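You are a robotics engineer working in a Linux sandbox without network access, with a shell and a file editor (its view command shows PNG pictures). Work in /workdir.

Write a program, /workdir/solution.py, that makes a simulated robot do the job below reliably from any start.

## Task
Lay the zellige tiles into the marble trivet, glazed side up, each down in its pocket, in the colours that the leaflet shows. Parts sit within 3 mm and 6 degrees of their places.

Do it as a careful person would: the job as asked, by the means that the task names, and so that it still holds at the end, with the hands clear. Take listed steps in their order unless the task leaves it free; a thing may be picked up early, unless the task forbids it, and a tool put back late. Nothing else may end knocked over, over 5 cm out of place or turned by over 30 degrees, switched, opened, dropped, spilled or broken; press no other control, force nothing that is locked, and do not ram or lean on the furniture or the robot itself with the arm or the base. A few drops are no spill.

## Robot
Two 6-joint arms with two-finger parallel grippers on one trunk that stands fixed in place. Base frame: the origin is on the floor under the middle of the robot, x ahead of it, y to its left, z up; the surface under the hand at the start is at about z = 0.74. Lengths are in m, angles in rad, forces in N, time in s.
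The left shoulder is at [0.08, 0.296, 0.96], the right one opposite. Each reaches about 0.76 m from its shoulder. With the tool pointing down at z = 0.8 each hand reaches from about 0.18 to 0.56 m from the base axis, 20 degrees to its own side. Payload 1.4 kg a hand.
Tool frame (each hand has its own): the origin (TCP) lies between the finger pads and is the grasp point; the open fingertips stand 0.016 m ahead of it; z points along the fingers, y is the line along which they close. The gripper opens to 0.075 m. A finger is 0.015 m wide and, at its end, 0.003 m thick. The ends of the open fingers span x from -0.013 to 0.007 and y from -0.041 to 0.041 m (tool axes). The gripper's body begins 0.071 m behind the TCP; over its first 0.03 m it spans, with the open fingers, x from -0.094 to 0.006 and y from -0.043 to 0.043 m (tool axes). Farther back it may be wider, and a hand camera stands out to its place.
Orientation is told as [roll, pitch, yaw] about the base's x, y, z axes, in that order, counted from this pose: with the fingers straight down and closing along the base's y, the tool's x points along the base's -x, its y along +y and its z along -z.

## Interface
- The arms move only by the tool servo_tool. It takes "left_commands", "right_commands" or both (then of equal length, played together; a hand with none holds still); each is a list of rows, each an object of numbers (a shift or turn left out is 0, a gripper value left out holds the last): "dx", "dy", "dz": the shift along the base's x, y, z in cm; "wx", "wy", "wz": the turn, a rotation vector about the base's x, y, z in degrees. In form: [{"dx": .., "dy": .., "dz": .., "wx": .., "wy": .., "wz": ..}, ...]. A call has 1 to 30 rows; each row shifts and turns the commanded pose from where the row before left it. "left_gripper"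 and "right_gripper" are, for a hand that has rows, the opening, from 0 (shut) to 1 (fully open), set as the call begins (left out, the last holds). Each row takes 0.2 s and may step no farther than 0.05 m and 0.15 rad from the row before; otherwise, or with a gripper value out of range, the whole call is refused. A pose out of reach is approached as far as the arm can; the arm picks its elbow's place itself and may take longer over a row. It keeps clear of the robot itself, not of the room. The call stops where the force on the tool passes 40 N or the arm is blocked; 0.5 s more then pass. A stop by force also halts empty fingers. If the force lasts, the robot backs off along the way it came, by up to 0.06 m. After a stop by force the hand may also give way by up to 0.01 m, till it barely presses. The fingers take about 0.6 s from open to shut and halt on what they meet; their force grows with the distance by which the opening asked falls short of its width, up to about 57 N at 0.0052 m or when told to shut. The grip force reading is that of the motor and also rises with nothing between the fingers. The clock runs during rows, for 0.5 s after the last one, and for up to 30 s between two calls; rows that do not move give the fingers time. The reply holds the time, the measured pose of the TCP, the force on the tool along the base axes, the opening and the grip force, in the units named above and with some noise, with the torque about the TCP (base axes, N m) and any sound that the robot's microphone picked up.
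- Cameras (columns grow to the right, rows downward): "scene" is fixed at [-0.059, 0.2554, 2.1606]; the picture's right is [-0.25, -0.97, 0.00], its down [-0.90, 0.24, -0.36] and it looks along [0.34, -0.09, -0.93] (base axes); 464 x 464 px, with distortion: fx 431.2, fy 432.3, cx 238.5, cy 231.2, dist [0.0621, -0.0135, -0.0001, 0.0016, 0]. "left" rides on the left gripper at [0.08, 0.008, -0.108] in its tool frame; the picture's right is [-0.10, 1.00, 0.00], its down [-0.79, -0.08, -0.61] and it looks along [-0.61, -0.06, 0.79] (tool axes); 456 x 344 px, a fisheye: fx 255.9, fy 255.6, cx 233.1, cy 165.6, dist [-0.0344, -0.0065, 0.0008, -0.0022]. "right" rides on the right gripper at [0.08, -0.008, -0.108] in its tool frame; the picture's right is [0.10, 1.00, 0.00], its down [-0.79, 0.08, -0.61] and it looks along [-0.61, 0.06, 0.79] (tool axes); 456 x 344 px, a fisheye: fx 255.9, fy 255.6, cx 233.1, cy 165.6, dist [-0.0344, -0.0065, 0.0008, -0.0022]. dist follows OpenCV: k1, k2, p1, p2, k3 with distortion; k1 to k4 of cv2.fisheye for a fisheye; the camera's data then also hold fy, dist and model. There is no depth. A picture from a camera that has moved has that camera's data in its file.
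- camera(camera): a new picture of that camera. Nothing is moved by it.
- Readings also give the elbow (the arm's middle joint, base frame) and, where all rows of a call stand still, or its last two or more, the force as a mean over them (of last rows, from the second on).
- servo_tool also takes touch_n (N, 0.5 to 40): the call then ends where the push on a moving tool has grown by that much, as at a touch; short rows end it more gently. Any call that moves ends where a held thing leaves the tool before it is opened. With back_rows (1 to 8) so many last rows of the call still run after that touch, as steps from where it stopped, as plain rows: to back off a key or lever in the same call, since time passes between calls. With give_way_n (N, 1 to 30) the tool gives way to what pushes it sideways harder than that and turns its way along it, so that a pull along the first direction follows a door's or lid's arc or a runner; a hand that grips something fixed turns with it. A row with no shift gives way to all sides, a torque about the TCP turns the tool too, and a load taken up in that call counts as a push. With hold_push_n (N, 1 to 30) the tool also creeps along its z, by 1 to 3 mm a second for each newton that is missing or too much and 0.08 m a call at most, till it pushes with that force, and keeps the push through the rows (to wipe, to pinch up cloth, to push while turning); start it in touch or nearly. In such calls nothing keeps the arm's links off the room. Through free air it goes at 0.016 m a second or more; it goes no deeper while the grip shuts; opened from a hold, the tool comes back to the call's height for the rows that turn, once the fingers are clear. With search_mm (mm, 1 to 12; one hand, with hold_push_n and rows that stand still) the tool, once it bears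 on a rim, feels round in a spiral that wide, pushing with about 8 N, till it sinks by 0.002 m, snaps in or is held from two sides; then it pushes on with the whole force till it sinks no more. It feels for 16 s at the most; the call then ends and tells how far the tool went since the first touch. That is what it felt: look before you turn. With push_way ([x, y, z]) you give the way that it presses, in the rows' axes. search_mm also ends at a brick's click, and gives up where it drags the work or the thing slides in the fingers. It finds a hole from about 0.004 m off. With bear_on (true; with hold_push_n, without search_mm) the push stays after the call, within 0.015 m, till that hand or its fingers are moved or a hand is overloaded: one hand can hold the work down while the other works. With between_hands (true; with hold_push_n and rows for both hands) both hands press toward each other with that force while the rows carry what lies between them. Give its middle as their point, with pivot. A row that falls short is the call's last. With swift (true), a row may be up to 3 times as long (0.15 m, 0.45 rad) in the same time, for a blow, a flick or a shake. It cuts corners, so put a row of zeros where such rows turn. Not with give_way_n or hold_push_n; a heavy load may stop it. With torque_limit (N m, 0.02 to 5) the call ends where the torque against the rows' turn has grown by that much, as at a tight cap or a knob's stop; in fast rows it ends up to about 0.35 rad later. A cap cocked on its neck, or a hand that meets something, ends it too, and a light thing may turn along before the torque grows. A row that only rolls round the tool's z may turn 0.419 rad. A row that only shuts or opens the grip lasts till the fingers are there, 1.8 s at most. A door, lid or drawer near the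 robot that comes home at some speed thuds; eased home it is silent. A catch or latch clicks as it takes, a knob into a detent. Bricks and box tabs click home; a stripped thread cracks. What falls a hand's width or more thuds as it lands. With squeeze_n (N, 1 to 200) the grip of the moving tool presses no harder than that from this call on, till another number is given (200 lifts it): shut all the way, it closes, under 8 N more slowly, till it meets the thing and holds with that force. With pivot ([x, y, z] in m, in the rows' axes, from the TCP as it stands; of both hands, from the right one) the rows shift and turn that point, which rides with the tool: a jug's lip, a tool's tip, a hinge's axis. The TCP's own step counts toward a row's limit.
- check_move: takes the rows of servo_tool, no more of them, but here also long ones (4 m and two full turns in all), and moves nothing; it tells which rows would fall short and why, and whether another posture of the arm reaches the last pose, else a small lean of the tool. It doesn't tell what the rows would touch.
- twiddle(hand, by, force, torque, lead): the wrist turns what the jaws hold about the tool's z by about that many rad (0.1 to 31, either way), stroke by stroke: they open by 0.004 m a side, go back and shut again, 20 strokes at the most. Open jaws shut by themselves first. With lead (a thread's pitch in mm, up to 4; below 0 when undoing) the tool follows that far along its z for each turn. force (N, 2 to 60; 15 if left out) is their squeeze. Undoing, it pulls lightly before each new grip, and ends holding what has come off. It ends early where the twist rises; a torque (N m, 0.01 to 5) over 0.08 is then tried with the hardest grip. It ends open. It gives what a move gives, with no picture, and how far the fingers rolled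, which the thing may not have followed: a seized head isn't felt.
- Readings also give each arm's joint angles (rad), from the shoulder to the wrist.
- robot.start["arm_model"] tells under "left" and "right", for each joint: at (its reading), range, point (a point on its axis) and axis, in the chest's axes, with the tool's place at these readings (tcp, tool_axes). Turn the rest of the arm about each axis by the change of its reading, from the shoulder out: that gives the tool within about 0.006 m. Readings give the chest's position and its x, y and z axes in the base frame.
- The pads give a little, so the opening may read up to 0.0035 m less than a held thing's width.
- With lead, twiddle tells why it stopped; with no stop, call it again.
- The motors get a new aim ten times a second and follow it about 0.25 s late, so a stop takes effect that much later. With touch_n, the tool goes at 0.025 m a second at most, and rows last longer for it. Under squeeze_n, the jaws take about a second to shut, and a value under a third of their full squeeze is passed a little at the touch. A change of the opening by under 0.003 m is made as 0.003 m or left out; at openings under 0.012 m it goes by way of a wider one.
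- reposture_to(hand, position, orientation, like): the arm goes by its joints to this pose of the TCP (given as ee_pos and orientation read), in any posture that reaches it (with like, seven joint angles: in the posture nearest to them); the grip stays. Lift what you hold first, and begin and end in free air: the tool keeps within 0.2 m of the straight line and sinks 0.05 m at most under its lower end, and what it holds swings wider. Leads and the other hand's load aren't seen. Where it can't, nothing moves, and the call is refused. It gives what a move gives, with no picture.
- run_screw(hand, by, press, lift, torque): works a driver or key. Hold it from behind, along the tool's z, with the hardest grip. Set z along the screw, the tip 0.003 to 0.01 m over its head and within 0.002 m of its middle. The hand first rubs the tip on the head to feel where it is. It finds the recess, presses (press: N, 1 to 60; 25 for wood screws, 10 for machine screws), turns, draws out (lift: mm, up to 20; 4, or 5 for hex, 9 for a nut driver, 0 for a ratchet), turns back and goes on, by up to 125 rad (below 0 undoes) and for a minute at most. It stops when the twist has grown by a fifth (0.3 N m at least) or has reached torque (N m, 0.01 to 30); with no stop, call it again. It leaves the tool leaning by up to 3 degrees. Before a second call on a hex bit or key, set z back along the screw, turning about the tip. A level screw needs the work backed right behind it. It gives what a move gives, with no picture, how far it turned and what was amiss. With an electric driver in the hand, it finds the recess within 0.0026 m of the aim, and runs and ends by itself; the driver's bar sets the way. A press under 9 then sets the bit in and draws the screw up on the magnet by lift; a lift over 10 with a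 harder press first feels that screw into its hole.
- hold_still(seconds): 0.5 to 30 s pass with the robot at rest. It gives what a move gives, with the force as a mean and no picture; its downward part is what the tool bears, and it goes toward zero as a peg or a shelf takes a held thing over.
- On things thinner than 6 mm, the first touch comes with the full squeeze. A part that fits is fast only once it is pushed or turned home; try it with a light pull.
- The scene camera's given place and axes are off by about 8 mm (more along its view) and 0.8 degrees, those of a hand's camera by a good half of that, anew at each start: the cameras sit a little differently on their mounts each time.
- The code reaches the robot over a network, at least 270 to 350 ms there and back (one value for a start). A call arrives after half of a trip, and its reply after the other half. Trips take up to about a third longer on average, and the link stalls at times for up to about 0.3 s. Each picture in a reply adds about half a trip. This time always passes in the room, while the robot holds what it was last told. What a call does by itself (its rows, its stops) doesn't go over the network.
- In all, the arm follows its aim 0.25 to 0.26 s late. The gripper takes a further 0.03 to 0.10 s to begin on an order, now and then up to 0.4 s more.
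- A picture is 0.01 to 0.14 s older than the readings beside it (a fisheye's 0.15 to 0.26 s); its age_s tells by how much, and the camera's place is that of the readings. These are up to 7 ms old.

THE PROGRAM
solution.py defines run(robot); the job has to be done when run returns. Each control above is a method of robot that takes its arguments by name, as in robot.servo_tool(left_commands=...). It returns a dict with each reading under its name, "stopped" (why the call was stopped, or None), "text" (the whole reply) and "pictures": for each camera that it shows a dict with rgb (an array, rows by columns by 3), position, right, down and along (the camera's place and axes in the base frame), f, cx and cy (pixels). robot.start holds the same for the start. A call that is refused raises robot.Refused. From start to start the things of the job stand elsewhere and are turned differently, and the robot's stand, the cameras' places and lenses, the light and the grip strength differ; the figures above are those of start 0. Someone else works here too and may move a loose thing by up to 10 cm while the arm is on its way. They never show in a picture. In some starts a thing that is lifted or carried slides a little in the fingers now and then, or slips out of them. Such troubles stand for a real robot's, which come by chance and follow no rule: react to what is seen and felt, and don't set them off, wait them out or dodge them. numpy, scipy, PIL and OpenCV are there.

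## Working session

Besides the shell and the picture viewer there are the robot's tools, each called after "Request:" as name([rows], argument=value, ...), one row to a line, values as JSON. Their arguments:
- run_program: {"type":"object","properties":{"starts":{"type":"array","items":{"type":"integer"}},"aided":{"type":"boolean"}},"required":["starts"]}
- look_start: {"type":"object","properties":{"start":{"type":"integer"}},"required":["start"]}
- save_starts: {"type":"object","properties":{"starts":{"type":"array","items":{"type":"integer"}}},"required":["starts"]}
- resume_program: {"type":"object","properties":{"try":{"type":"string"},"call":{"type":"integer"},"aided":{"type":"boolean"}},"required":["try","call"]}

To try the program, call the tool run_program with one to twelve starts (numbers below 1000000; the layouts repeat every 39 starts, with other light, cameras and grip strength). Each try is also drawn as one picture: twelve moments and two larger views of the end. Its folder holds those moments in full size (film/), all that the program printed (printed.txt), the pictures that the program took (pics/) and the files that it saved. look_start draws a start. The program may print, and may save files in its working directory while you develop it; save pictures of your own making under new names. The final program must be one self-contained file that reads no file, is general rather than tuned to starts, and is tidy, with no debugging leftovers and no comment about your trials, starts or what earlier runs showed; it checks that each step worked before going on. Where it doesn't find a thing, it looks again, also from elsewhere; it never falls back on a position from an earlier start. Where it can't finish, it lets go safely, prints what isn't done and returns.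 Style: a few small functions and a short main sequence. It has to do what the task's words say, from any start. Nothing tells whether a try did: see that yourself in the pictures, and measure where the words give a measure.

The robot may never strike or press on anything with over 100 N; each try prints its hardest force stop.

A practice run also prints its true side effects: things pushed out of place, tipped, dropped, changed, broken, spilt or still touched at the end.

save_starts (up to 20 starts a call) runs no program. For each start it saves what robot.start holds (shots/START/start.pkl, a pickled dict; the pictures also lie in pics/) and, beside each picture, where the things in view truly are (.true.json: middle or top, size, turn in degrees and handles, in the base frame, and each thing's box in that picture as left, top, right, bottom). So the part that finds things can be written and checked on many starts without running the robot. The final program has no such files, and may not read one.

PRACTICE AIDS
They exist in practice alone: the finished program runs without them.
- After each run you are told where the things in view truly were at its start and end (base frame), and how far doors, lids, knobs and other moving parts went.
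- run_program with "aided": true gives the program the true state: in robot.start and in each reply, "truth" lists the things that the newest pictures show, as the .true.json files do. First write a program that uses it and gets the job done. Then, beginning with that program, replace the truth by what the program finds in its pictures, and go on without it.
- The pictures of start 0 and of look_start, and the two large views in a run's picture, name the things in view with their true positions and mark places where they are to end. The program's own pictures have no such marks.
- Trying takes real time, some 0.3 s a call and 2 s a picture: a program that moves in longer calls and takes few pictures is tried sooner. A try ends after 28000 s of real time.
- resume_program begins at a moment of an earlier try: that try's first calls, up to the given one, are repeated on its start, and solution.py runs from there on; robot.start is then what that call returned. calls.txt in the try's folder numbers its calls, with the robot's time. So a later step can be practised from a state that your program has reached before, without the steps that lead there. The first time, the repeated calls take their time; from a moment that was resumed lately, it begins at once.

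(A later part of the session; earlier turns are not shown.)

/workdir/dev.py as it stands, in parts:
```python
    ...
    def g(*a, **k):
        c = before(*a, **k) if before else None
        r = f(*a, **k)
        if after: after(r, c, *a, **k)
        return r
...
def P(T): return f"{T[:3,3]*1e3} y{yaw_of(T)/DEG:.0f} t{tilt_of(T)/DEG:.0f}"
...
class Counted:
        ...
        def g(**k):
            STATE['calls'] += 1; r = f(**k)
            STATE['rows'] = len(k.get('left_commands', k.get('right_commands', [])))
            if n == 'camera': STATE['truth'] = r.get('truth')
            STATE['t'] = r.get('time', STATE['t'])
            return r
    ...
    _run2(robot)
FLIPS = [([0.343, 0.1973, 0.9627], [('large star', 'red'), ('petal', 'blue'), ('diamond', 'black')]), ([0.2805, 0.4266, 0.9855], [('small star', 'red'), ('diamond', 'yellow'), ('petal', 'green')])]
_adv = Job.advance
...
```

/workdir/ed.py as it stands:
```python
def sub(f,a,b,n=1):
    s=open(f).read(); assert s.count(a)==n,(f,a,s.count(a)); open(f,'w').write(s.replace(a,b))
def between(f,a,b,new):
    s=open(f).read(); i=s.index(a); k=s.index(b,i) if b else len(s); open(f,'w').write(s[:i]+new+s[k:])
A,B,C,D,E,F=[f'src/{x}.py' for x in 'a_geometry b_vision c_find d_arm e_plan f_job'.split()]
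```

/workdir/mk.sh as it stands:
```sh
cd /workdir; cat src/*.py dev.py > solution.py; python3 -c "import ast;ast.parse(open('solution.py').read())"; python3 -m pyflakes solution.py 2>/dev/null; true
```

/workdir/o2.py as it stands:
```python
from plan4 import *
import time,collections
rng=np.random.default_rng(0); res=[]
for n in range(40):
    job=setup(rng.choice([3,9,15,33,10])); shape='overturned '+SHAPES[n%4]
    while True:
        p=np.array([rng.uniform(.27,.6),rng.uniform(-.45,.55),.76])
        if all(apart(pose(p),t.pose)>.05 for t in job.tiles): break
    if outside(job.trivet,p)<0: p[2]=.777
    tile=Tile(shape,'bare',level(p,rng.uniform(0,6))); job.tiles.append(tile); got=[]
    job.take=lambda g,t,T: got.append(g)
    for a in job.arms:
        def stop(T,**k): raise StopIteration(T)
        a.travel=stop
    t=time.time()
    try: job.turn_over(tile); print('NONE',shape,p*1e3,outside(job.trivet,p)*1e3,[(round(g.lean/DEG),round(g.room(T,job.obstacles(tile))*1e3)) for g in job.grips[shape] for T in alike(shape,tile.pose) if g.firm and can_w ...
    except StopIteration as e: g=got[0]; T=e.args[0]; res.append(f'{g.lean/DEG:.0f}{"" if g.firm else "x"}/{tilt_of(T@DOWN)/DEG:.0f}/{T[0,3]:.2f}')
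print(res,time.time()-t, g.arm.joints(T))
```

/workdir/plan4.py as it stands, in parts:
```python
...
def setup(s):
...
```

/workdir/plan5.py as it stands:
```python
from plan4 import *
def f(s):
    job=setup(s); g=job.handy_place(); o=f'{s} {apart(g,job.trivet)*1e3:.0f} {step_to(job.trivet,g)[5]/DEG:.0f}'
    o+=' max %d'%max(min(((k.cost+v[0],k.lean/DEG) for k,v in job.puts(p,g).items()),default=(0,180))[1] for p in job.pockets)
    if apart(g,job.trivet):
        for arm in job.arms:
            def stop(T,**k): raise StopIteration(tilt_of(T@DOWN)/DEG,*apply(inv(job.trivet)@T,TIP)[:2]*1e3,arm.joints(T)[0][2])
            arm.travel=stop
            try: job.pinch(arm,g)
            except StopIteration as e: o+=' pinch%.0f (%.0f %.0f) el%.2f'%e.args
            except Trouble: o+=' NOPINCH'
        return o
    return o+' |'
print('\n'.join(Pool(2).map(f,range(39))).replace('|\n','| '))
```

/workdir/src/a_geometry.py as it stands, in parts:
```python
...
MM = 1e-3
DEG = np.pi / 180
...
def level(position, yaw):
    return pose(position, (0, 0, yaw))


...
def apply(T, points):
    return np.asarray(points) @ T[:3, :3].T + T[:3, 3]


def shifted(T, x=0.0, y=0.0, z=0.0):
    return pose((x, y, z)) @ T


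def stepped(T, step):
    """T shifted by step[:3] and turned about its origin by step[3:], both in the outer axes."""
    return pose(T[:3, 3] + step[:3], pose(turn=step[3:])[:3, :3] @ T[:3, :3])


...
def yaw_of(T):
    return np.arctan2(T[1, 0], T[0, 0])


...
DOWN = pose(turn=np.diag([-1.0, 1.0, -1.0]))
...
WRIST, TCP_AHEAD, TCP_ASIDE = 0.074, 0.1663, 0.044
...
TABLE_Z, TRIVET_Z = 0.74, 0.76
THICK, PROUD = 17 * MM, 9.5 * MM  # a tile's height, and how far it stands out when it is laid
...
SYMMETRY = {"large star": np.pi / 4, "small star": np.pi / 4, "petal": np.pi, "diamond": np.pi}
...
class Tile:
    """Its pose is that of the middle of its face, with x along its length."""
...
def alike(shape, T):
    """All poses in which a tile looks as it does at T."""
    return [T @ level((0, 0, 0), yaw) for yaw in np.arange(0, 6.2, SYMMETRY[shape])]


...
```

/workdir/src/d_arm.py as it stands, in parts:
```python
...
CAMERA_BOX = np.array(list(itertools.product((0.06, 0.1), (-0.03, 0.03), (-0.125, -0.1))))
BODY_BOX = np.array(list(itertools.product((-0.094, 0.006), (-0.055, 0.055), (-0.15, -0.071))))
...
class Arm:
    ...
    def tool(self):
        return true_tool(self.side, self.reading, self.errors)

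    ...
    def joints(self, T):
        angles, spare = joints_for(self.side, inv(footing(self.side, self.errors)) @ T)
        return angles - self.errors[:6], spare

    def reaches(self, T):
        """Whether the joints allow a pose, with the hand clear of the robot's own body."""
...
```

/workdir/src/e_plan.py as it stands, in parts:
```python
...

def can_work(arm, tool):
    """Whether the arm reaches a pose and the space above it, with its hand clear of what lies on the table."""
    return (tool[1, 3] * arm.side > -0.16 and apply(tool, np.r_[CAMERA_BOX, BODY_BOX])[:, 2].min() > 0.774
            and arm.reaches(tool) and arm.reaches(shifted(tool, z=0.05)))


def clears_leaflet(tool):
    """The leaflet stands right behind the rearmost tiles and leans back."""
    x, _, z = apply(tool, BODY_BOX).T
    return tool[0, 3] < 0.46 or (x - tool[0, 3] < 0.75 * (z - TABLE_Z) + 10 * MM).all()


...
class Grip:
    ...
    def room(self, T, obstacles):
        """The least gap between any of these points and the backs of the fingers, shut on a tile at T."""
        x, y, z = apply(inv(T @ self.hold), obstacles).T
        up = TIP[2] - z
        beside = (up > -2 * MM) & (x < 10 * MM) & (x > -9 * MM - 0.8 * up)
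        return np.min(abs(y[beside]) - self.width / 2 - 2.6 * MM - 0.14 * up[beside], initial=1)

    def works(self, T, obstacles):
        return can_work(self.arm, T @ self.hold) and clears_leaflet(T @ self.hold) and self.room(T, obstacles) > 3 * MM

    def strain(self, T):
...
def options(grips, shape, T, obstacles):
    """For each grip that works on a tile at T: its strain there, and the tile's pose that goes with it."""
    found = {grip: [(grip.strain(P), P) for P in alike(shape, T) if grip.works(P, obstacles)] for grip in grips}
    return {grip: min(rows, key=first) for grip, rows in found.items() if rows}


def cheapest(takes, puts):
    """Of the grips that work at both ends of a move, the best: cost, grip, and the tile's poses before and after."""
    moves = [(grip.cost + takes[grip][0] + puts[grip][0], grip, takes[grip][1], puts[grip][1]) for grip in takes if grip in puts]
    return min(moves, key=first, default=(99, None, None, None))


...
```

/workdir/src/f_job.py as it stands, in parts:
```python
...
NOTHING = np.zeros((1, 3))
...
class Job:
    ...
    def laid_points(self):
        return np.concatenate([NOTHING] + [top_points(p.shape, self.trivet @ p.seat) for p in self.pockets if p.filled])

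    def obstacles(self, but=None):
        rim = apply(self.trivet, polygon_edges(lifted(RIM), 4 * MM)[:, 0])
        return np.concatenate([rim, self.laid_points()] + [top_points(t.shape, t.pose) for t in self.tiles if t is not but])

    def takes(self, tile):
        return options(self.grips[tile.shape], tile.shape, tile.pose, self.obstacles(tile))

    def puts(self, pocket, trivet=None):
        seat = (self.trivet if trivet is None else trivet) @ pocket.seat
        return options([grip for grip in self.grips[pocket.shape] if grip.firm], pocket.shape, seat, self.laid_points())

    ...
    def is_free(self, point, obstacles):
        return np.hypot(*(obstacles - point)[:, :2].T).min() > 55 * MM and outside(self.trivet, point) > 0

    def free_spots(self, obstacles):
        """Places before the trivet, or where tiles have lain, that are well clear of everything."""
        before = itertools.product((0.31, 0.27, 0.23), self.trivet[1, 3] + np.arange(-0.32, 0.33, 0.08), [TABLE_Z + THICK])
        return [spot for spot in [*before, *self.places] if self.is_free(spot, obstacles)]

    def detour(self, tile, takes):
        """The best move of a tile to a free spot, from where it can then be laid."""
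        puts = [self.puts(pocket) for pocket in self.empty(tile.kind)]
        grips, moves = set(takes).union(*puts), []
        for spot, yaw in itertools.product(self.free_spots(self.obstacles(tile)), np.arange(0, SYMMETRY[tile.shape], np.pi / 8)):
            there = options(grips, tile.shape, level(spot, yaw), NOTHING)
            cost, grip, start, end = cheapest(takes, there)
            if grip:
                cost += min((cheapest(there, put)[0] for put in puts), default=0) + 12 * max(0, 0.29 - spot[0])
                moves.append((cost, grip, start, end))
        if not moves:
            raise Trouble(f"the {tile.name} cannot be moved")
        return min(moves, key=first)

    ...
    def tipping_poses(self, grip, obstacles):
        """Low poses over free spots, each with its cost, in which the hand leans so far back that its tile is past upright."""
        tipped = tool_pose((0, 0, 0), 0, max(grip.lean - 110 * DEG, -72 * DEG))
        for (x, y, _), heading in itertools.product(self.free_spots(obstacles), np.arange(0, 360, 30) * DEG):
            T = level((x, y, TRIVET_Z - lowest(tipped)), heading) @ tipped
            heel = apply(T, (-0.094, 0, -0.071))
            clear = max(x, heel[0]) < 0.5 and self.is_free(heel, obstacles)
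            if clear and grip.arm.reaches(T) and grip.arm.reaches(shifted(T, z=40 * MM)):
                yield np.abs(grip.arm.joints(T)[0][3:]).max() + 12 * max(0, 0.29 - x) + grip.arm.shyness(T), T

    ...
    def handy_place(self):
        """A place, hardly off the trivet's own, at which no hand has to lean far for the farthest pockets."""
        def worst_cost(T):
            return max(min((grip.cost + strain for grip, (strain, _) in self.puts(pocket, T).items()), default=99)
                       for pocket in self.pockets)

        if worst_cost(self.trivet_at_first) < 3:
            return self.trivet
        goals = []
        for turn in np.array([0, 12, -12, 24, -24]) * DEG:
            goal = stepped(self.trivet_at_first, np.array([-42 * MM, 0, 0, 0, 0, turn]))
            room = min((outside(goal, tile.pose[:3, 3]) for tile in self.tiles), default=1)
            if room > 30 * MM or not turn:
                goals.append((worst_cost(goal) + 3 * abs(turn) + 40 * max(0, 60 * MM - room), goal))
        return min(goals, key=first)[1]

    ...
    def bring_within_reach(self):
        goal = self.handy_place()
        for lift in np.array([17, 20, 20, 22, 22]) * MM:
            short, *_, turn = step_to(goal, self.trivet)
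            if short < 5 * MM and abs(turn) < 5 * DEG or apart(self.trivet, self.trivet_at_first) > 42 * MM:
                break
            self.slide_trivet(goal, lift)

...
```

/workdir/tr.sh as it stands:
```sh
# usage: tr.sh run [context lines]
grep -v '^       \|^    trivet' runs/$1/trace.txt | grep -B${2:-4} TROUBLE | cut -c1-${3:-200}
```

```bash
cd /workdir && grep -H "^slid" runs/030*/trace.txt | cut -c1-200; cat sl1.py; python3 plan5.py
```

```text
runs/030_start15/trace.txt:slid [516.3 -83.4 760. ] y170 t0 -> [479.7 -83.6 760. ] y169 t0 goal [471.9 -82.1 760. ] y170 t0
runs/030_start15/trace.txt:slid [479.7 -83.6 760. ] y169 t0 -> [480.3 -85.  760. ] y169 t0 goal [471.9 -82.1 760. ] y170 t0
runs/030_start15/trace.txt:slid [480.3 -85.  760. ] y169 t0 -> [477.9 -83.  760. ] y169 t0 goal [471.9 -82.1 760. ] y170 t0
runs/030_start15/trace.txt:slid [477.9 -83.  760. ] y169 t0 -> [478.9 -83.5 760. ] y169 t0 goal [471.9 -82.1 760. ] y170 t0
runs/030_start15/trace.txt:slid [478.9 -83.5 760. ] y169 t0 -> [477.6 -83.4 760. ] y169 t0 goal [471.9 -82.1 760. ] y170 t0
runs/030_start15/trace.txt:slid [477.4 -82.3 760. ] y169 t0 -> [478.3 -83.8 760. ] y169 t0 goal [471.9 -82.1 760. ] y170 t0
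runs/030_start15/trace.txt:slid [478.3 -83.8 760. ] y169 t0 -> [477.7 -83.4 760. ] y169 t0 goal [471.9 -82.1 760. ] y170 t0
runs/030_start15/trace.txt:slid [477.7 -83.4 760. ] y169 t0 -> [477.8 -83.4 760. ] y169 t0 goal [471.9 -82.1 760. ] y170 t0
runs/030_start15/trace.txt:slid [477.8 -83.4 760. ] y169 t0 -> [478.  -83.9 760. ] y169 t0 goal [471.9 -82.1 760. ] y170 t0
runs/030_start15/trace.txt:slid [478.  -83.9 760. ] y169 t0 -> [476.5 -83.7 760. ] y169 t0 goal [471.9 -82.1 760. ] y170 t0
runs/030_start21/trace.txt:slid [597.3 117.4 760. ] y175 t0 -> [588.7 110.6 760. ] y180 t0 goal [554.7 116.1 760. ] y-161 t0
runs/030_start21/trace.txt:slid [588.7 110.6 760. ] y180 t0 -> [565.2 104.6 760. ] y-170 t0 goal [554.7 116.1 760. ] y-161 t0
runs/030_start21/trace.txt:slid [565.2 104.6 760. ] y-170 t0 -> [555.1 110.9 760. ] y-167 t0 goal [554.7 116.1 760. ] y-161 t0
runs/030_start21/trace.txt:slid [555.1 110.9 760. ] y-167 t0 -> [551.5 114.1 760. ] y-165 t0 goal [554.7 116.1 760. ] y-161 t0
runs/030_start9/trace.txt:slid [485.5  16.7 760. ] y1 t0 -> [453.9  17.6 760. ] y2 t0 goal [443.4  17.4 760. ] y2 t0
runs/030_start9/trace.txt:slid [453.9  17.6 760. ] y2 t0 -> [451.5  19.3 760. ] y2 t0 goal [443.4  17.4 760. ] y2 t0
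runs/030_start9/trace.txt:slid [451.5  19.3 760. ] y2 t0 -> [449.8  16.7 760. ] y2 t0 goal [443.4  17.4 760. ] y2 t0
runs/030_start9/trace.txt:slid [449.8  16.7 760. ] y2 t0 -> [448.   17.3 760. ] y2 t0 goal [443.4  17.4 760. ] y2 t0
from off import *
import sys
for run in sys.argv[1:]:
    M=pickle.load(open(f'runs/{run}/moves.pkl','rb')); print(run); n=0
    for m in M:
        if 'slide_trivet' in m['who'][:3] and (m['who'][0]=='slide_trivet' or m['options'].get('squeeze_n')):
            print(m['call'],'LR'[m['side']<0],m['n'],'tip',apply(m['tool'],TIP)*1e3,'aim-tool',step_to(m['tool'],m['aim'])[:3]*1e3,'F',np.array(m['force']),f"w{m['w']*1e3:.1f}",'LEFT' if 'left the tool' in m['text'] else ''); n+=1
            if n>=int(24): break
0 0 0 max 27 | 1 42 0 max 34 pinch10 (-177 1) el1.24 pinch27 (177 3) el0.91
2 0 0 max 34 | 3 0 0 max 34 | 4 42 0 max 34 pinch10 (-177 1) el1.18 pinch20 (177 2) el0.72
5 0 0 max 34 | 6 0 0 max 27 | 7 42 24 max 34 pinch10 (71 -111) el1.48 pinch10 (71 111) el0.88
8 42 0 max 27 pinch10 (-177 1) el1.44 pinch10 (177 1) el0.94
9 42 24 max 27 pinch10 (-71 112) el1.68 pinch10 (-71 -112) el1.59
10 42 12 max 34 pinch10 (-177 1) el1.07 pinch20 (177 2) el0.89
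11 0 0 max 34 | 12 42 0 max 27 pinch10 (-177 1) el1.26 pinch31 (177 4) el0.87
13 0 0 max 34 | 14 0 0 max 34 | 15 42 0 max 31 pinch10 (71 -112) el1.09 pinch10 (71 112) el1.78
16 0 0 max 31 | 17 0 0 max 34 | 18 42 12 max 34 pinch10 (-177 1) el1.07 pinch20 (177 2) el0.89
19 42 12 max 34 pinch10 (-177 1) el1.07 pinch20 (177 2) el0.89
20 0 0 max 34 | 21 42 24 max 46 pinch10 (-71 112) el1.09 pinch20 (-70 -112) el0.64
22 42 0 max 34 pinch10 (-177 1) el1.18 pinch20 (177 2) el0.72
23 0 0 max 31 | 24 42 24 max 38 pinch10 (71 -112) el1.31 pinch10 (71 112) el1.13
25 0 0 max 27 | 26 0 0 max 34 | 27 42 12 max 34 pinch10 (-177 1) el1.07 pinch20 (177 2) el0.89
28 0 0 max 34 | 29 0 0 max 31 | 30 0 0 max 31 | 31 0 0 max 31 | 32 42 24 max 31 pinch10 (71 -112) el1.59 pinch10 (71 112) el1.52
33 0 0 max 31 | 34 0 0 max 34 | 35 42 0 max 34 pinch10 (-177 1) el1.18 pinch20 (177 2) el0.72
36 0 0 max 31 | 37 0 0 max 34 | 38 0 0 max 27 |
```

```bash
cd /workdir && cp -r src old/src_v7 && python3 - <<'E'
from ed import *
sub(E,'''def can_work(arm, tool):
    """Whether the arm reaches a pose and the space above it, with its hand clear of what lies on the table."""
    return (tool[1, 3] * arm.side > -0.16 and apply(tool, np.r_[CAMERA_BOX, BODY_BOX])[:, 2].min() > 0.774
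            and arm.reaches(tool) and arm.reaches(shifted(tool, z=0.05)))
''','''def can_work(arm, tool, floor=TRIVET_Z + PROUD):
    """Whether the arm reaches a pose and the space above it, with its hand clear of whatever is as high as the floor."""
    return (tool[1, 3] * arm.side > -0.16 and apply(tool, np.r_[CAMERA_BOX, BODY_BOX])[:, 2].min() > floor + 4.5 * MM
            and arm.reaches(tool) and arm.reaches(shifted(tool, z=0.05)))
''')
sub(E,'''        return can_work(self.arm, T @ self.hold) and clears_leaflet(T @ self.hold) and self.room(T, obstacles) > 3 * MM
''','''        tool = T @ self.hold
        under_camera = np.hypot(*(obstacles - apply(tool, CAMERA_BOX.mean(0)))[:, :2].T) < 75 * MM
        floor = obstacles[under_camera, 2].max(initial=T[2, 3] - MM)
        return can_work(self.arm, tool, floor) and clears_leaflet(tool) and self.room(T, obstacles) > 3 * MM
''')
sub(F,'''        grips, moves = set(takes).union(*puts), []
        for spot, yaw in itertools.product(self.free_spots(self.obstacles(tile)), np.arange(0, SYMMETRY[tile.shape], np.pi / 8)):
            there = options(grips, tile.shape, level(spot, yaw), NOTHING)
''','''        grips, obstacles, moves = set(takes).union(*puts), self.obstacles(tile), []
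        for spot, yaw in itertools.product(self.free_spots(obstacles), np.arange(0, SYMMETRY[tile.shape], np.pi / 8)):
            there = options(grips, tile.shape, level(spot, yaw), obstacles)
''')
sub(F,'''max(grip.lean - 110 * DEG, -72 * DEG))''','''max(grip.lean - 125 * DEG, -85 * DEG))''')
sub(F,'''            heel = apply(T, (-0.094, 0, -0.071))
            clear = max(x, heel[0]) < 0.5 and self.is_free(heel, obstacles)
''','''            heel, wrist = apply(T, [(-0.094, 0, -0.071), (-TCP_ASIDE, 0, -TCP_AHEAD)])
            clear = max(x, heel[0]) < 0.5 and wrist[0] > 0.23 and self.is_free(heel, obstacles)
''')
sub(F,'np.array([0, 12, -12, 24, -24])','np.array([0, 13, -13, 26, -26])')
sub(F,'np.array([-42 * MM, 0, 0, 0, 0, turn])','np.array([-44 * MM, 0, 0, 0, 0, turn])')
sub(F,'if short < 5 * MM and abs(turn) < 5 * DEG or','if short < 9 * MM and abs(turn) < 5 * DEG or')
E
cat lib.py; cat > plan8.py <<'E'
from plan4 import *
job=setup(21)
for p in job.pockets[:-2]: p.filled=True
for d in (36,40,44,47):
    print(d,[ (t,[round(min((g.lean/DEG for g in job.puts(p,stepped(job.trivet,np.array([-d*MM,0,0,0,0,t*DEG])))),default=99)) for p in job.pockets[-2:]]) for t in (14,17,20,23,26)])
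job.trivet=stepped(job.trivet,np.array([-44*MM,0,0,0,0,20*DEG]))
job.tiles=[]
for t in [Tile('small star','red',level(p,.3)) for p in [(.52,-.3,.757),(.45,.45,.757),(.31,.1,.757)]]:
    job.tiles=[t]; tk=job.takes(t); print(sorted({(g.arm.name,round(g.lean/DEG)) for g in tk}))
    job.places=[np.array(p) for p in [(.52,-.3,.757),(.45,.45,.757),(.5,.4,.757)]]
    p=job.pockets[-2:]; 
    for q in p: print('  ',[(g.arm.name,round(g.lean/DEG)) for g in job.puts(q)][:4], cheapest(tk,job.puts(q))[0])
E
sh mk.sh; python3 plan8.py; python3 o2.py | tail -8 | cut -c1-600; python3 plan5.py
```

```text
import glob as _g, os as _o
exec(''.join(open(f).read() for f in sorted(_g.glob(_o.path.dirname(_o.path.abspath(__file__))+'/src/*.py'))))
np.set_printoptions(precision=3,suppress=True,linewidth=170)
36 [(14, [99, -20]), (17, [46, -20]), (20, [46, -20]), (23, [46, -20]), (26, [46, -20])]
40 [(14, [99, -20]), (17, [46, -20]), (20, [46, -20]), (23, [46, -20]), (26, [99, -20])]
44 [(14, [99, -20]), (17, [46, -20]), (20, [99, -20]), (23, [99, -20]), (26, [99, -20])]
47 [(14, [99, -20]), (17, [99, -20]), (20, [99, -20]), (23, [99, -20]), (26, [99, -20])]
[('right', -20), ('right', -10), ('right', 0), ('right', 10), ('right', 20), ('right', 27), ('right', 31), ('right', 34), ('right', 38), ('right', 42), ('right', 46)]
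   [('left', 46)] 99
   [('left', 0), ('left', 10), ('left', 20), ('left', 27)] 0.22056840420580315
[('left', -20), ('left', -10), ('left', 0), ('left', 10), ('left', 20), ('left', 27), ('left', 31), ('left', 34), ('left', 38), ('left', 42), ('left', 46)]
   [('left', 46)] 7.190238727574863
   [('left', 0), ('left', 10), ('left', 20), ('left', 27)] 0.02347950097539432
[('left', -20), ('left', -10), ('left', 0), ('left', 10), ('left', 20), ('left', 27), ('left', 31), ('left', 34), ('left', 38), ('left', 42), ('left', 46), ('right', -20), ('right', -10), ('right', 0), ('right', 10), ('right', 20), ('right', 27), ('right', 31), ('right', 34), ('right', 38), ('right', 42), ('right', 46)]
   [('left', 46)] 7.172055242015444
   [('left', 0), ('left', 10), ('left', 20), ('left', 27)] 0.017086209354840676
NONE overturned diamond [ 448.7 -150.3  760. ] 3.7267268918732173 [(31, -19), (34, -19), (38, -17), (38, -19), (0, -18), (0, -19), (0, -17), (10, -18), (10, -18), (10, -17), (20, -18), (20, -18)]
NONE overturned petal [ 443.4 -139.8  760. ] 18.244234220867344 [(31, -4), (34, -4), (38, -4), (0, -3), (10, -3), (20, -4), (27, -4), (31, -4), (34, -4), (38, -4), (-10, -2)]
NONE overturned diamond [304.8 179.1 760. ] 36.00230536816316 [(0, 18), (0, 51), (10, 25), (10, 51), (20, 51), (27, 51), (31, 51), (34, 51), (38, 51), (-10, 14), (-10, 51), (-20, 10)]
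NONE overturned large star [585.   49.9 760. ] 9.740117670780363 [(27, -26), (27, -20), (31, -26), (31, -20), (34, -23), (34, -20), (38, -23), (38, -20), (38, -29)]
NONE overturned small star [593.8 507.2 760. ] 343.96465850518535 [(27, 89), (27, 1000), (31, 19), (31, 89), (31, 1000), (34, 19), (34, 87), (34, 1000), (38, 18), (38, 87), (38, 1000)]
NONE overturned petal [ 428.4 -217.6  760. ] 6.75191237728217 [(0, -19), (0, -19), (10, -19), (10, -18), (20, -19), (20, -18), (27, -19), (27, -18), (31, -19), (31, -18), (34, -18), (38, -18)]
NONE overturned small star [452.4 143.9 760. ] 13.382417011457068 [(0, -23), (0, -23), (0, -13), (0, -13), (0, -11), (0, -17), (10, -22), (10, -19), (10, -12), (10, -15), (20, -18), (20, -16)]
['38/85/0.31', '38/85/0.31', '38/85/0.27', '38/85/0.31', '38/85/0.31', '38/85/0.27', '38/85/0.27', '38/85/0.23', '38/85/0.31', '38/85/0.27', '38/85/0.23', '38/85/0.27', '38/85/0.27', '38/85/0.31', '38/85/0.31', '38/85/0.27', '38/85/0.31', '38/85/0.27', '38/85/0.31', '38/85/0.31', '38/85/0.31', '42/83/0.31', '10/85/0.31', '38/85/0.27', '38/85/0.31', '38/85/0.27', '0/85/0.27', '38/85/0.23', '38/85/0.23', '38/85/0.23', '38/85/0.27', '38/85/0.31'] 0.034142494201660156 (array([ 0.2,  0.9,  2.1,  1.4, -1.3, -0.4]), np.float64(0.2007377780784625))
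0 0 0 max 27 | 1 44 0 max 34 pinch10 (-177 1) el1.24 pinch27 (177 3) el0.91
2 0 0 max 34 | 3 0 0 max 34 | 4 44 0 max 34 pinch10 (-177 1) el1.18 pinch20 (177 2) el0.72
5 0 0 max 34 | 6 0 0 max 27 | 7 44 26 max 31 pinch10 (71 -111) el1.48 pinch10 (71 111) el0.88
8 44 0 max 27 pinch10 (-177 1) el1.44 pinch10 (177 1) el0.94
9 44 13 max 31 pinch10 (-71 112) el1.68 pinch10 (-71 -112) el1.59
10 44 13 max 34 pinch10 (-177 1) el1.07 pinch20 (177 2) el0.89
11 0 0 max 34 | 12 44 0 max 27 pinch10 (-177 1) el1.26 pinch31 (177 4) el0.87
13 0 0 max 34 | 14 0 0 max 34 | 15 44 0 max 31 pinch10 (71 -112) el1.09 pinch10 (71 112) el1.78
16 0 0 max 31 | 17 0 0 max 34 | 18 44 13 max 34 pinch10 (-177 1) el1.07 pinch20 (177 2) el0.89
19 44 13 max 34 pinch10 (-177 1) el1.07 pinch20 (177 2) el0.89
20 0 0 max 34 | 21 44 26 max 42 pinch10 (-71 112) el1.09 pinch20 (-70 -112) el0.64
22 44 0 max 34 pinch10 (-177 1) el1.18 pinch20 (177 2) el0.72
23 0 0 max 31 | 24 44 26 max 38 pinch10 (71 -112) el1.31 pinch10 (71 112) el1.13
25 0 0 max 27 | 26 0 0 max 34 | 27 44 13 max 34 pinch10 (-177 1) el1.07 pinch20 (177 2) el0.89
28 0 0 max 34 | 29 0 0 max 31 | 30 0 0 max 31 | 31 0 0 max 31 | 32 44 26 max 27 pinch10 (71 -112) el1.59 pinch10 (71 112) el1.52
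33 0 0 max 31 | 34 0 0 max 34 | 35 44 0 max 34 pinch10 (-177 1) el1.18 pinch20 (177 2) el0.72
36 0 0 max 31 | 37 0 0 max 34 | 38 0 0 max 27 |
```

```bash
cd /workdir && cat > plan8.py <<'E'
from plan4 import *
job=setup(21); print(P(job.trivet))
for p in job.pockets[:-2]: p.filled=True
p=job.pockets[-2]; obs=job.laid_points()
for d,t in ((44,20),(44,23),(44,26),(40,20)):
    job.trivet=stepped(job.trivet_at_first,np.array([-d*MM,0,0,0,0,t*DEG])); obs=job.laid_points(); seat=job.trivet@p.seat
    print(d,t,P(seat))
    for g in job.grips[p.shape]:
        if g.lean>37*DEG:
            for T in alike(p.shape,seat):
                tool=T@g.hold; q,sp=g.arm.joints(tool); q2,sp2=g.arm.joints(shifted(tool,z=.05))
                if sp>-0.01 and abs(q[5])<2 and abs(q[4])<1.5: print('   ',g.arm.name,round(g.lean/DEG),'yaw',round(yaw_of(tool@DOWN)/DEG),np.round(q,2).tolist(),f'spare {sp*1e3:.1f} {sp2*1e3:.1f} el2 {q2[2]:.2f} low {apply(tool,np.r_[CAMERA_BOX,BODY_BOX])[:,2].min()*1e3:.1f} room {g.room(T,obs)*1e3:.1f}',g.works(T,obs))
E
python3 plan8.py
```

```text
[601. 114. 760.] y-5 t0
44 20 [705.8 153.9 769.5] y15 t0
    left 38 yaw -8 [-0.23, 1.52, 0.24, 0.74, 0.06, -0.09] spare -8.7 -14.4 el2 0.24 low 795.7 room 1000.0 False
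    left 42 yaw -8 [-0.24, 1.37, 0.57, 0.48, 0.07, -0.08] spare 7.0 2.1 el2 0.42 low 785.5 room 1000.0 False
    left 46 yaw -8 [-0.24, 1.27, 0.83, 0.26, 0.07, -0.08] spare 22.0 17.9 el2 0.77 low 775.2 room 1000.0 True
44 23 [703.5 161.6 769.5] y18 t0
    left 38 yaw -5 [-0.23, 1.52, 0.24, 0.74, 0.09, -0.12] spare -5.4 -11.1 el2 0.24 low 795.7 room 1000.0 False
    left 42 yaw -5 [-0.23, 1.34, 0.64, 0.45, 0.1, -0.12] spare 10.3 5.3 el2 0.53 low 785.5 room 1000.0 False
    left 46 yaw -50 [-0.11, 1.54, 0.24, 0.73, -0.52, 0.57] spare -4.6 -9.3 el2 0.24 low 775.2 room 6.5 False
    left 46 yaw -5 [-0.23, 1.24, 0.87, 0.25, 0.11, -0.11] spare 25.2 21.0 el2 0.81 low 775.2 room 1000.0 True
44 26 [700.8 169.2 769.5] y21 t0
    left 38 yaw -2 [-0.22, 1.52, 0.24, 0.75, 0.12, -0.16] spare -2.0 -7.7 el2 0.24 low 795.7 room 1000.0 False
    left 42 yaw -47 [-0.12, 1.52, 0.24, 0.78, -0.45, 0.55] spare -9.1 -14.5 el2 0.24 low 785.5 room 6.5 False
    left 42 yaw -2 [-0.23, 1.31, 0.7, 0.43, 0.13, -0.16] spare 13.6 8.5 el2 0.60 low 785.5 room 1000.0 True
    left 46 yaw -47 [-0.11, 1.43, 0.47, 0.59, -0.49, 0.53] spare 3.4 -1.2 el2 0.24 low 775.2 room 6.5 False
    left 46 yaw -2 [-0.23, 1.22, 0.91, 0.23, 0.14, -0.15] spare 28.4 24.2 el2 0.86 low 775.2 room 1000.0 True
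40 20 [709.8 153.9 769.5] y15 t0
    left 42 yaw -8 [-0.23, 1.43, 0.46, 0.54, 0.06, -0.08] spare 3.2 -1.8 el2 0.24 low 785.5 room 1000.0 False
    left 46 yaw -8 [-0.24, 1.29, 0.77, 0.29, 0.07, -0.08] spare 18.1 14.0 el2 0.71 low 775.2 room 1000.0 True
```

```bash
cd /workdir && sed -i 's/^DROPS = .*/DROPS = []/' dev.py && sh mk.sh
```

```text
(no output)
```

Request:
run_program(starts=[21,9,15,24], aided=true)

```text
start 21: the program ran to its end; ended at 2562 s after 1109 calls; force stops 0; side effects: zel lozenge3 is still touched; picture: runs/031_start21/film.png
truly, at the start (base frame, m): marble trivet middle [0.601, 0.114, 0.75], turned -5.0 degrees; large star tile middle [0.291, 0.472, 0.748], turned -28.0 degrees; petal tile middle [0.579, 0.489, 0.756], turned -77.0 degrees; diamond tile middle [0.433, 0.503, 0.756], turned -93.0 degrees; petal tile middle [0.438, 0.605, 0.756], turned -33.0 degrees; diamond tile middle [0.577, -0.227, 0.756], turned 43.0 degrees; petal tile middle [0.402, 0.412, 0.754], turned 11.0 degrees; diamond tile middle [0.515, -0.14, 0.756], turned -87.0 degrees; petal tile middle [0.583, 0.4, 0.756], turned -93.0 degrees; diamond tile middle [0.543, 0.576, 0.756], turned -75.0 degrees; petal tile middle [0.515, -0.24, 0.756], turned -93.0 degrees; diamond tile middle [0.515, -0.34, 0.756], turned -90.0 degrees; petal tile middle [0.583, -0.14, 0.756], turned -90.0 degrees; diamond tile middle [0.519, 0.473, 0.756], turned -83.0 degrees; petal tile middle [0.357, -0.144, 0.748], turned -45.0 degrees; diamond tile middle [0.518, 0.338, 0.754], turned 140.0 degrees
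truly, at the end (base frame, m): marble trivet middle [0.564, 0.102, 0.75], turned 14.0 degrees; large star tile middle [0.564, 0.102, 0.761], turned -167.0 degrees; petal tile middle [0.616, 0.139, 0.76], turned -144.0 degrees; diamond tile middle [0.661, 0.126, 0.761], turned -167.0 degrees; petal tile middle [0.5, 0.112, 0.761], turned -9.0 degrees; diamond tile middle [0.577, -0.227, 0.756], turned 43.0 degrees; petal tile middle [0.526, 0.153, 0.761], turned -54.0 degrees; diamond tile middle [0.588, 0.005, 0.761], turned -76.0 degrees; petal tile middle [0.628, 0.092, 0.761], turned 171.0 degrees; diamond tile middle [0.619, 0.188, 0.768], turned -121.0 degrees; petal tile middle [0.512, 0.064, 0.761], turned -144.0 degrees; diamond tile middle [0.467, 0.079, 0.76], turned 14.0 degrees; petal tile middle [0.554, 0.039, 0.761], turned -99.0 degrees; diamond tile middle [0.519, 0.473, 0.756], turned -83.0 degrees; petal tile middle [0.602, 0.051, 0.761], turned -54.0 degrees; diamond tile middle [0.541, 0.199, 0.761], turned 104.0 degrees
Looking again: the trivet cannot be taken hold of
Looking again: the trivet cannot be taken hold of
Looking again: the trivet cannot be taken hold of
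Looking again: the trivet cannot be taken hold of
Looking again: the trivet cannot be taken hold of
Looking again: the trivet cannot be taken hold of
Looking again: the trivet cannot be taken hold of
Looking again: stopped in row 4 (left hand): the held thing left the tool; the commanded pose is now the measured one
Looking again: the green petal is not where it seemed to be
Looking again: stopped in row 4 (right hand): the held thing left the tool; the commanded pose is now the measured one
Looking again: the yellow diamond at 270 degrees does not go down into its pocket
n _ti
    if STATE['troubles'] > MAX_TROUBLES: raise RuntimeError('too many troubles')
                                         ^^^^^^^^^^^^^^^^^^^^^^^^^^^^^^^^^^^^^^^
RuntimeError: too many troubles

start 9: the program ran to its end; ended at 1968 s after 799 calls; force stops 0; side effects: none; picture: runs/031_start9/film.png
truly, at the start (base frame, m): marble trivet middle [0.493, 0.015, 0.75], turned 1.0 degrees; large star tile middle [0.465, 0.4, 0.756], turned -93.0 degrees; petal tile middle [0.397, 0.5, 0.756], turned -93.0 degrees; diamond tile middle [0.379, 0.419, 0.756], turned -165.0 degrees; petal tile middle [0.533, 0.5, 0.756], turned -90.0 degrees; diamond tile middle [0.533, -0.34, 0.756], turned -87.0 degrees; petal tile middle [0.399, 0.291, 0.756], turned 114.0 degrees; diamond tile middle [0.465, -0.24, 0.756], turned -87.0 degrees; petal tile middle [0.504, 0.294, 0.756], turned -152.0 degrees; diamond tile middle [0.465, 0.5, 0.756], turned -87.0 degrees; petal tile middle [0.438, -0.346, 0.756], turned 8.0 degrees; diamond tile middle [0.465, -0.44, 0.756], turned -90.0 degrees; petal tile middle [0.533, -0.24, 0.756], turned -90.0 degrees; diamond tile middle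 [0.268, 0.384, 0.748], turned 55.0 degrees; petal tile middle [0.294, -0.295, 0.748], turned 55.0 degrees; diamond tile middle [0.533, 0.4, 0.756], turned -87.0 degrees
truly, at the end (base frame, m): marble trivet middle [0.457, 0.016, 0.75], turned 2.0 degrees; large star tile middle [0.457, 0.016, 0.761], turned -88.0 degrees; petal tile middle [0.431, 0.074, 0.761], turned 114.0 degrees; diamond tile middle [0.454, 0.115, 0.761], turned 92.0 degrees; petal tile middle [0.517, -0.006, 0.761], turned 160.0 degrees; diamond tile middle [0.529, -0.051, 0.761], turned -43.0 degrees; petal tile middle [0.516, 0.043, 0.761], turned -155.0 degrees; diamond tile middle [0.461, -0.082, 0.761], turned -88.0 degrees; petal tile middle [0.48, 0.077, 0.761], turned 69.0 degrees; diamond tile middle [0.524, 0.089, 0.761], turned -133.0 degrees; petal tile middle [0.399, -0.01, 0.761], turned 23.0 degrees; diamond tile middle [0.359, 0.013, 0.761], turned 2.0 degrees; petal tile middle [0.398, 0.038, 0.761], turned 160.0 degrees; diamond tile middle [0.385, 0.084, 0.761], turned -43.0 degrees; petal tile middle [0.483, -0.041, 0.761], turned 114.0 degrees; diamond tile middle [0.555, 0.019, 0.761], turned -178.0 degrees
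Looking again: the black diamond is not seen where it was
Looking again: stopped in row 8 (left hand): the arm was blocked (forearm on something outside); the commanded pose is now the measured one
Looking again: the green petal is not felt where it was
Not laid: nothing

start 15: the program ran to its end; ended at 2740 s after 1157 calls; force stops 0; side effects: zel petal3 broken; zel end1 broken; picture: runs/031_start15/film.png
truly, at the start (base frame, m): marble trivet middle [0.515, -0.087, 0.75], turned 169.0 degrees; large star tile middle [0.565, 0.3, 0.756], turned -93.0 degrees; petal tile middle [0.486, 0.348, 0.756], turned -52.0 degrees; diamond tile middle [0.346, 0.204, 0.748], turned -33.0 degrees; petal tile middle [0.633, 0.4, 0.756], turned -90.0 degrees; diamond tile middle [0.629, -0.464, 0.756], turned 8.0 degrees; petal tile middle [0.488, 0.249, 0.756], turned 95.0 degrees; diamond tile middle [0.565, -0.34, 0.756], turned -87.0 degrees; petal tile middle [0.485, 0.116, 0.748], turned 179.0 degrees; diamond tile middle [0.565, 0.4, 0.756], turned -87.0 degrees; petal tile middle [0.565, -0.44, 0.756], turned -93.0 degrees; diamond tile middle [0.565, -0.54, 0.756], turned -90.0 degrees; petal tile middle [0.633, -0.34, 0.756], turned -90.0 degrees; diamond tile middle [0.378, 0.32, 0.748], turned -160.0 degrees; petal tile middle [0.415, -0.378, 0.748], turned -123.0 degrees; diamond tile middle [0.633, 0.3, 0.756], turned -87.0 degrees
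truly, at the end (base frame, m): marble trivet middle [0.479, -0.087, 0.75], turned 168.0 degrees; large star tile middle [0.479, -0.087, 0.761], turned -100.0 degrees; petal tile middle [0.467, -0.024, 0.761], turned -80.0 degrees; diamond tile middle [0.382, -0.067, 0.761], turned -11.0 degrees; petal tile middle [0.516, -0.035, 0.761], turned -125.0 degrees; diamond tile middle [0.562, -0.033, 0.761], turned 33.0 degrees; petal tile middle [0.417, -0.099, 0.761], turned -169.0 degrees; diamond tile middle [0.459, -0.184, 0.761], turned -103.0 degrees; diamond tile middle [0.426, -0.004, 0.761], turned -57.0 degrees; petal tile middle [0.542, -0.075, 0.761], turned 10.0 degrees; diamond tile middle [0.576, -0.108, 0.761], turned -12.0 degrees; petal tile middle [0.443, -0.139, 0.761], turned 55.0 degrees; diamond tile middle [0.397, -0.141, 0.761], turned -147.0 degrees; petal tile middle [0.492, -0.151, 0.761], turned -80.0 degrees; diamond tile middle [0.499, 0.009, 0.761], turned -101.0 degrees; petal tile middle [0.426, -0.051, 0.761], turned -33.0 degrees
Looking again: stopped in row 3 (left hand): the arm was blocked (forearm on something outside); the commanded pose is now the measured one
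Looking again: stopped in row 5 (left hand): the arm was blocked (forearm on something outside); the commanded pose is now the measured one
Looking again: flipped on purpose
Looking again: the bare overturned petal stood on its side
Looking again: the bare overturned petal is not where it seemed to be
Looking again: no loose green petal was found
Looking again: the bare overturned petal stood on its side
Looking again: the green petal is not where it seemed to be
Looking again: the green petal is not where it seemed to be
Looking again: the bare overturned petal stood on its side
Looking again: no loose green petal was found
Looking again: the bare overturned petal stood on its side
Looking again: the bare overturned petal is not where it seemed to be
n _ti
    if STATE['troubles'] > MAX_TROUBLES: raise RuntimeError('too many troubles')
                                         ^^^^^^^^^^^^^^^^^^^^^^^^^^^^^^^^^^^^^^^
RuntimeError: too many troubles

start 24: the program ran to its end; ended at 1906 s after 830 calls; force stops 0; side effects: none; picture: runs/031_start24/film.png
truly, at the start (base frame, m): marble trivet middle [0.559, 0.035, 0.75], turned 178.0 degrees; large star tile middle [0.265, 0.29, 0.748], turned -42.0 degrees; petal tile middle [0.397, 0.5, 0.756], turned -93.0 degrees; diamond tile middle [0.302, 0.386, 0.748], turned -64.0 degrees; petal tile middle [0.533, 0.5, 0.756], turned -90.0 degrees; diamond tile middle [0.527, -0.268, 0.756], turned -176.0 degrees; petal tile middle [0.415, 0.392, 0.756], turned 89.0 degrees; diamond tile middle [0.465, -0.24, 0.756], turned -87.0 degrees; petal tile middle [0.533, 0.3, 0.756], turned -93.0 degrees; diamond tile middle [0.454, 0.504, 0.756], turned 84.0 degrees; petal tile middle [0.465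, -0.34, 0.756], turned -93.0 degrees; diamond tile middle [0.528, -0.332, 0.756], turned 140.0 degrees; petal tile middle [0.397, -0.225, 0.756], turned -28.0 degrees; diamond tile middle [0.43, 0.294, 0.756], turned -165.0 degrees; petal tile middle [0.303, -0.311, 0.748], turned -13.0 degrees; diamond tile middle [0.519, 0.397, 0.756], turned -39.0 degrees
truly, at the end (base frame, m): marble trivet middle [0.524, 0.031, 0.75], turned -173.0 degrees; large star tile middle [0.524, 0.031, 0.761], turned 6.0 degrees; petal tile middle [0.556, -0.025, 0.761], turned 120.0 degrees; diamond tile middle [0.622, 0.043, 0.761], turned -173.0 degrees; petal tile middle [0.584, 0.015, 0.761], turned 165.0 degrees; diamond tile middle [0.463, -0.048, 0.761], turned -127.0 degrees; petal tile middle [0.492, 0.086, 0.761], turned -60.0 degrees; diamond tile middle [0.536, -0.067, 0.761], turned -83.0 degrees; petal tile middle [0.54, 0.093, 0.761], turned -105.0 degrees; diamond tile middle [0.585, 0.11, 0.761], turned 52.0 degrees; petal tile middle [0.468, 0.0, 0.761], turned 30.0 degrees; diamond tile middle [0.426, 0.019, 0.761], turned -172.0 degrees; petal tile middle [0.463, 0.047, 0.761], turned -15.0 degrees; diamond tile middle [0.445, 0.091, 0.761], turned 142.0 degrees; petal tile middle [0.58, 0.063, 0.761], turned -150.0 degrees; diamond tile middle [0.51, 0.13, 0.761], turned -83.0 degrees
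Looking again: the yellow diamond is not where it seemed to be
Looking again: the black diamond is not felt where it was
Looking again: the red small star is not seen where it was
Not laid: nothing
```

```bash
cd /workdir; grep -v '^       \|^    trivet\|^    locate\|^    see\|^    offset' runs/031_start21/trace.txt | cut -c1-220 | head -40; echo; sh tr.sh 031_start21 5 220 | tail -60
```

```text
bearings [596.5 116.5 760. ] y175 t0 [array([-0.3,  1.2, -0.1,  1.3,  1.4, -0.9, -0.3,  1. , -0.7,  0.1, -1.1]), array([ 0.1,  0.7,  0.3,  0.1,  1.1,  1.1,  0.3, -1. , -1.5, -0.1, -0.8])]
survey: loose 19 laid 0 trivet [596.8 117.7 760. ] y175 t0 call 60 v13
   lined 1 el1.15 [0.4 1.1 2.5 0.2]
   pinch left w53.6 lean 10
   lined 3 el0.69 [ 0.8 -2.   0.3  0.1] [-0.8 -1.4 -3.1  0.1] [-0.8 -0.2 -3.5  0.2]
   pinch right w52.2 lean 19
!! TROUBLE stopped in row 8 (right hand): the held thing left the tool; the commanded pose is now the measured one call 78
slid [596.8 117.7 760. ] y175 t0 -> [581.6 110.6 760. ] y-177 t0 goal [552.5 116.5 760. ] y-159 t0
   lined 2 el1.35 [0.4 3.1 0.4 0.1] [0.6 1.  1.  0.2]
   pinch left w53.3 lean 10
   lined 2 el0.88 [ 1.4  0.9  2.5 -0.4] [-0.1 -0.  -0.7 -0.4]
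   pinch right w52.9 lean 20
!! TROUBLE stopped in row 6 (right hand): the held thing left the tool; the commanded pose is now the measured one call 102
slid [581.6 110.6 760. ] y-177 t0 -> [578.6 103.4 760. ] y-175 t0 goal [552.5 116.5 760. ] y-159 t0
   lined 2 el1.40 [ 1.3  1.8  0.5 -0. ] [ 0.4  0.4  2.  -0. ]
   pinch left w53.6 lean 10
   lined 2 el0.95 [ 2.  -1.1  0.6 -0.1] [ 0.2 -0.2  0.6 -0. ]
   pinch right w52.9 lean 20
!! TROUBLE stopped in row 14 (right hand): the held thing left the tool; the commanded pose is now the measured one call 126
slid [578.6 103.4 760. ] y-175 t0 -> [558.8 105.8 760. ] y14 t0 goal [552.5 116.5 760. ] y-159 t0
!! TROUBLE the trivet cannot be taken hold of call 134
survey: loose 19 laid 0 trivet [560.1 105.5 760. ] y14 t0 call 163 v43
!! TROUBLE the trivet cannot be taken hold of call 164
survey: loose 19 laid 0 trivet [559.8 104.7 760. ] y14 t0 call 193 v55
!! TROUBLE the trivet cannot be taken hold of call 194
survey: loose 19 laid 0 trivet [559.9 105.5 760. ] y14 t0 call 223 v67
!! TROUBLE the trivet cannot be taken hold of call 224
survey: loose 19 laid 0 trivet [560.3 105.7 760. ] y14 t0 call 253 v79
!! TROUBLE the trivet cannot be taken hold of call 254
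survey: loose 19 laid 0 trivet [560.4 104.8 760. ] y14 t0 call 283 v91
!! TROUBLE the trivet cannot be taken hold of call 284
survey: loose 19 laid 0 trivet [560.2 105.3 760. ] y14 t0 call 313 v103
!! TROUBLE the trivet cannot be taken hold of call 314
survey: loose 19 laid 0 trivet [559.5 105.2 760. ] y14 t0 call 343 v115
  study v127 red large star 0.85 [283.6 475.3 757.8] y17 t0  err[-7.4  3.3  1.3] tilt 0/0
t=905 call 347 left lean 20 w50 red large star [283.6 475.3 757.8] y62 t0
   felt -0.3 F 7.7
   lined 1 el2.40 [-1.4 -1.6  1.5  1. ]
   width 48.2 held [-2.3  0.  -0.5]
    -> red large star at 0 degrees [559.5 105.2 769.5] y-31 t0

   pinch left w53.6 lean 10
   lined 2 el0.95 [ 2.  -1.1  0.6 -0.1] [ 0.2 -0.2  0.6 -0. ]
   pinch right w52.9 lean 20
!! TROUBLE stopped in row 14 (right hand): the held thing left the tool; the commanded pose is now the measured one call 126
slid [578.6 103.4 760. ] y-175 t0 -> [558.8 105.8 760. ] y14 t0 goal [552.5 116.5 760. ] y-159 t0
!! TROUBLE the trivet cannot be taken hold of call 134
survey: loose 19 laid 0 trivet [560.1 105.5 760. ] y14 t0 call 163 v43
!! TROUBLE the trivet cannot be taken hold of call 164
survey: loose 19 laid 0 trivet [559.8 104.7 760. ] y14 t0 call 193 v55
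!! TROUBLE the trivet cannot be taken hold of call 194
survey: loose 19 laid 0 trivet [559.9 105.5 760. ] y14 t0 call 223 v67
!! TROUBLE the trivet cannot be taken hold of call 224
survey: loose 19 laid 0 trivet [560.3 105.7 760. ] y14 t0 call 253 v79
!! TROUBLE the trivet cannot be taken hold of call 254
survey: loose 19 laid 0 trivet [560.4 104.8 760. ] y14 t0 call 283 v91
!! TROUBLE the trivet cannot be taken hold of call 284
survey: loose 19 laid 0 trivet [560.2 105.3 760. ] y14 t0 call 313 v103
!! TROUBLE the trivet cannot be taken hold of call 314
--
   felt -0.3 F 7.7
    locate v128 0.69 [ 0.5 -0.1 -0.  -0.  -0.  -0.4]  err[-6.8  2.2 -0. ] tilt 0/0
   lined 1 el2.40 [-1.4 -1.6  1.5  1. ]
   width 48.2 held [-2.3  0.  -0.5]
    -> red large star at 0 degrees [559.5 105.2 769.5] y-31 t0
!! TROUBLE stopped in row 4 (left hand): the held thing left the tool; the commanded pose is now the measured one call 358
--
   insert True [ 0.5 -0.4 -0.5 -0.1 -0.2  0. ] sunk True give 0.5 raised 0.0 bite 3.3 F [-0.5 -0.1  9.1] w29.2
    offset_in v183 0.87 [-0.3 -0.8 -0.  -0.   0.  -0.6]  err[-4.   3.3  2.8] tilt 0/0
  study v184 green petal 0.84 [433.9 608.7 765.2] y147 t0  err[-4.1  3.7  0.7] tilt 0/0
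  study v185 green petal 0.72 [579.  403.7 764.4] y85 t0  err[-4.   3.7 -0.1] tilt 0/0
  study v186 green petal 0.85 [ 553.2 -161.1  763.5] y89 t0  err[-2.8  4.9 -1. ] tilt 0/0
!! TROUBLE the green petal is not where it seemed to be call 562
--
    locate v217 0.88 [-0.4 -0.6  0.1  0.1  0.   0.2]  err[-2.7  3.5 -1.2] tilt 0/0
    locate v218 0.88 [ 0.5 -1.9  0.   0.   0.   0.6]  err[-2.2  1.6 -1.2] tilt 0/0
   lined 2 el1.08 [0.4 3.4 6.7 0. ] [-0.8  1.6 -0.1 -0.3]
   width 29.2 held [ 0.5  0.  -0.9]
    -> green petal at 247.5 degrees [550.6  42.2 769.5] y81 t0
!! TROUBLE stopped in row 4 (right hand): the held thing left the tool; the commanded pose is now the measured one call 669
--
    see v297 0.73 [-0. -0.  0. -0. -0.  0.]  err[-5.4 -1.  -0.1] tilt 0/1
    see v298 0.75 [-0.1 -0.  -0.1  0.   0.   0. ]  err[-4.7  0.9 -0.7] tilt 0/1
   lined 5 el1.16 [2.2 2.9 2.9 0.1] [-0.5  1.  -0.5 -0.2] [-1.1  0.2  1.1 -0.3] [ 0.9 -0.9 -2.3  0. ] [ 0.1 -0.6  1.2  0.1]
    see v299 0.76 [ 0.  -0.   0.1 -0.1 -0.1  0. ]  err[-5.8 -0.5 -2.6] tilt 1/1
   insert False [ 0.9 -1.1  4.6 -0.6 -0.1 -0.2] sunk True give 1.1 raised 0.0 bite 9.5 F [-9.   4.8 11.5] w28.1
!! TROUBLE the yellow diamond at 270 degrees does not go down into its pocket call 911
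--
    see v366 0.86 [ 0. -0.  0. -0.  0.  0.]  err[-9.4  0.3  1.9] tilt 0/1
    see v367 0.87 [ 0. -0. -0. -0.  0.  0.]  err[-8.9  0.   2.2] tilt 0/2
   lined 4 el0.92 [-1.3  3.4  1.5  0. ] [-0.1 -1.8  0.7 -0.4] [-0.4 -1.1 -0.1 -0.3] [-0.1  0.1  0.2 -0.1]
    see v368 0.82 [ 0.  -0.  -0.   0.1 -0.2 -0. ]  err[-8.5  2.5  0.8] tilt 1/2
   insert False [-0.4 -0.2  9.2  1.2 -0.5  0.1] sunk False give 1.0 raised 0.6 bite 10.3 F [-6.2  0.3 10.4] w27.7
!! TROUBLE the black diamond at 45 degrees does not go down into its pocket call 1109
--
  File "solution.py", line 1481, in g
    r = f(*a, **k)
  File "solution.py", line 1251, in lay
    raise Trouble(f"the {pocket.name} does not go down into its pocket")
  File "solution.py", line 1540, in _ti
    if STATE['troubles'] > MAX_TROUBLES: raise RuntimeError('too many troubles')
```

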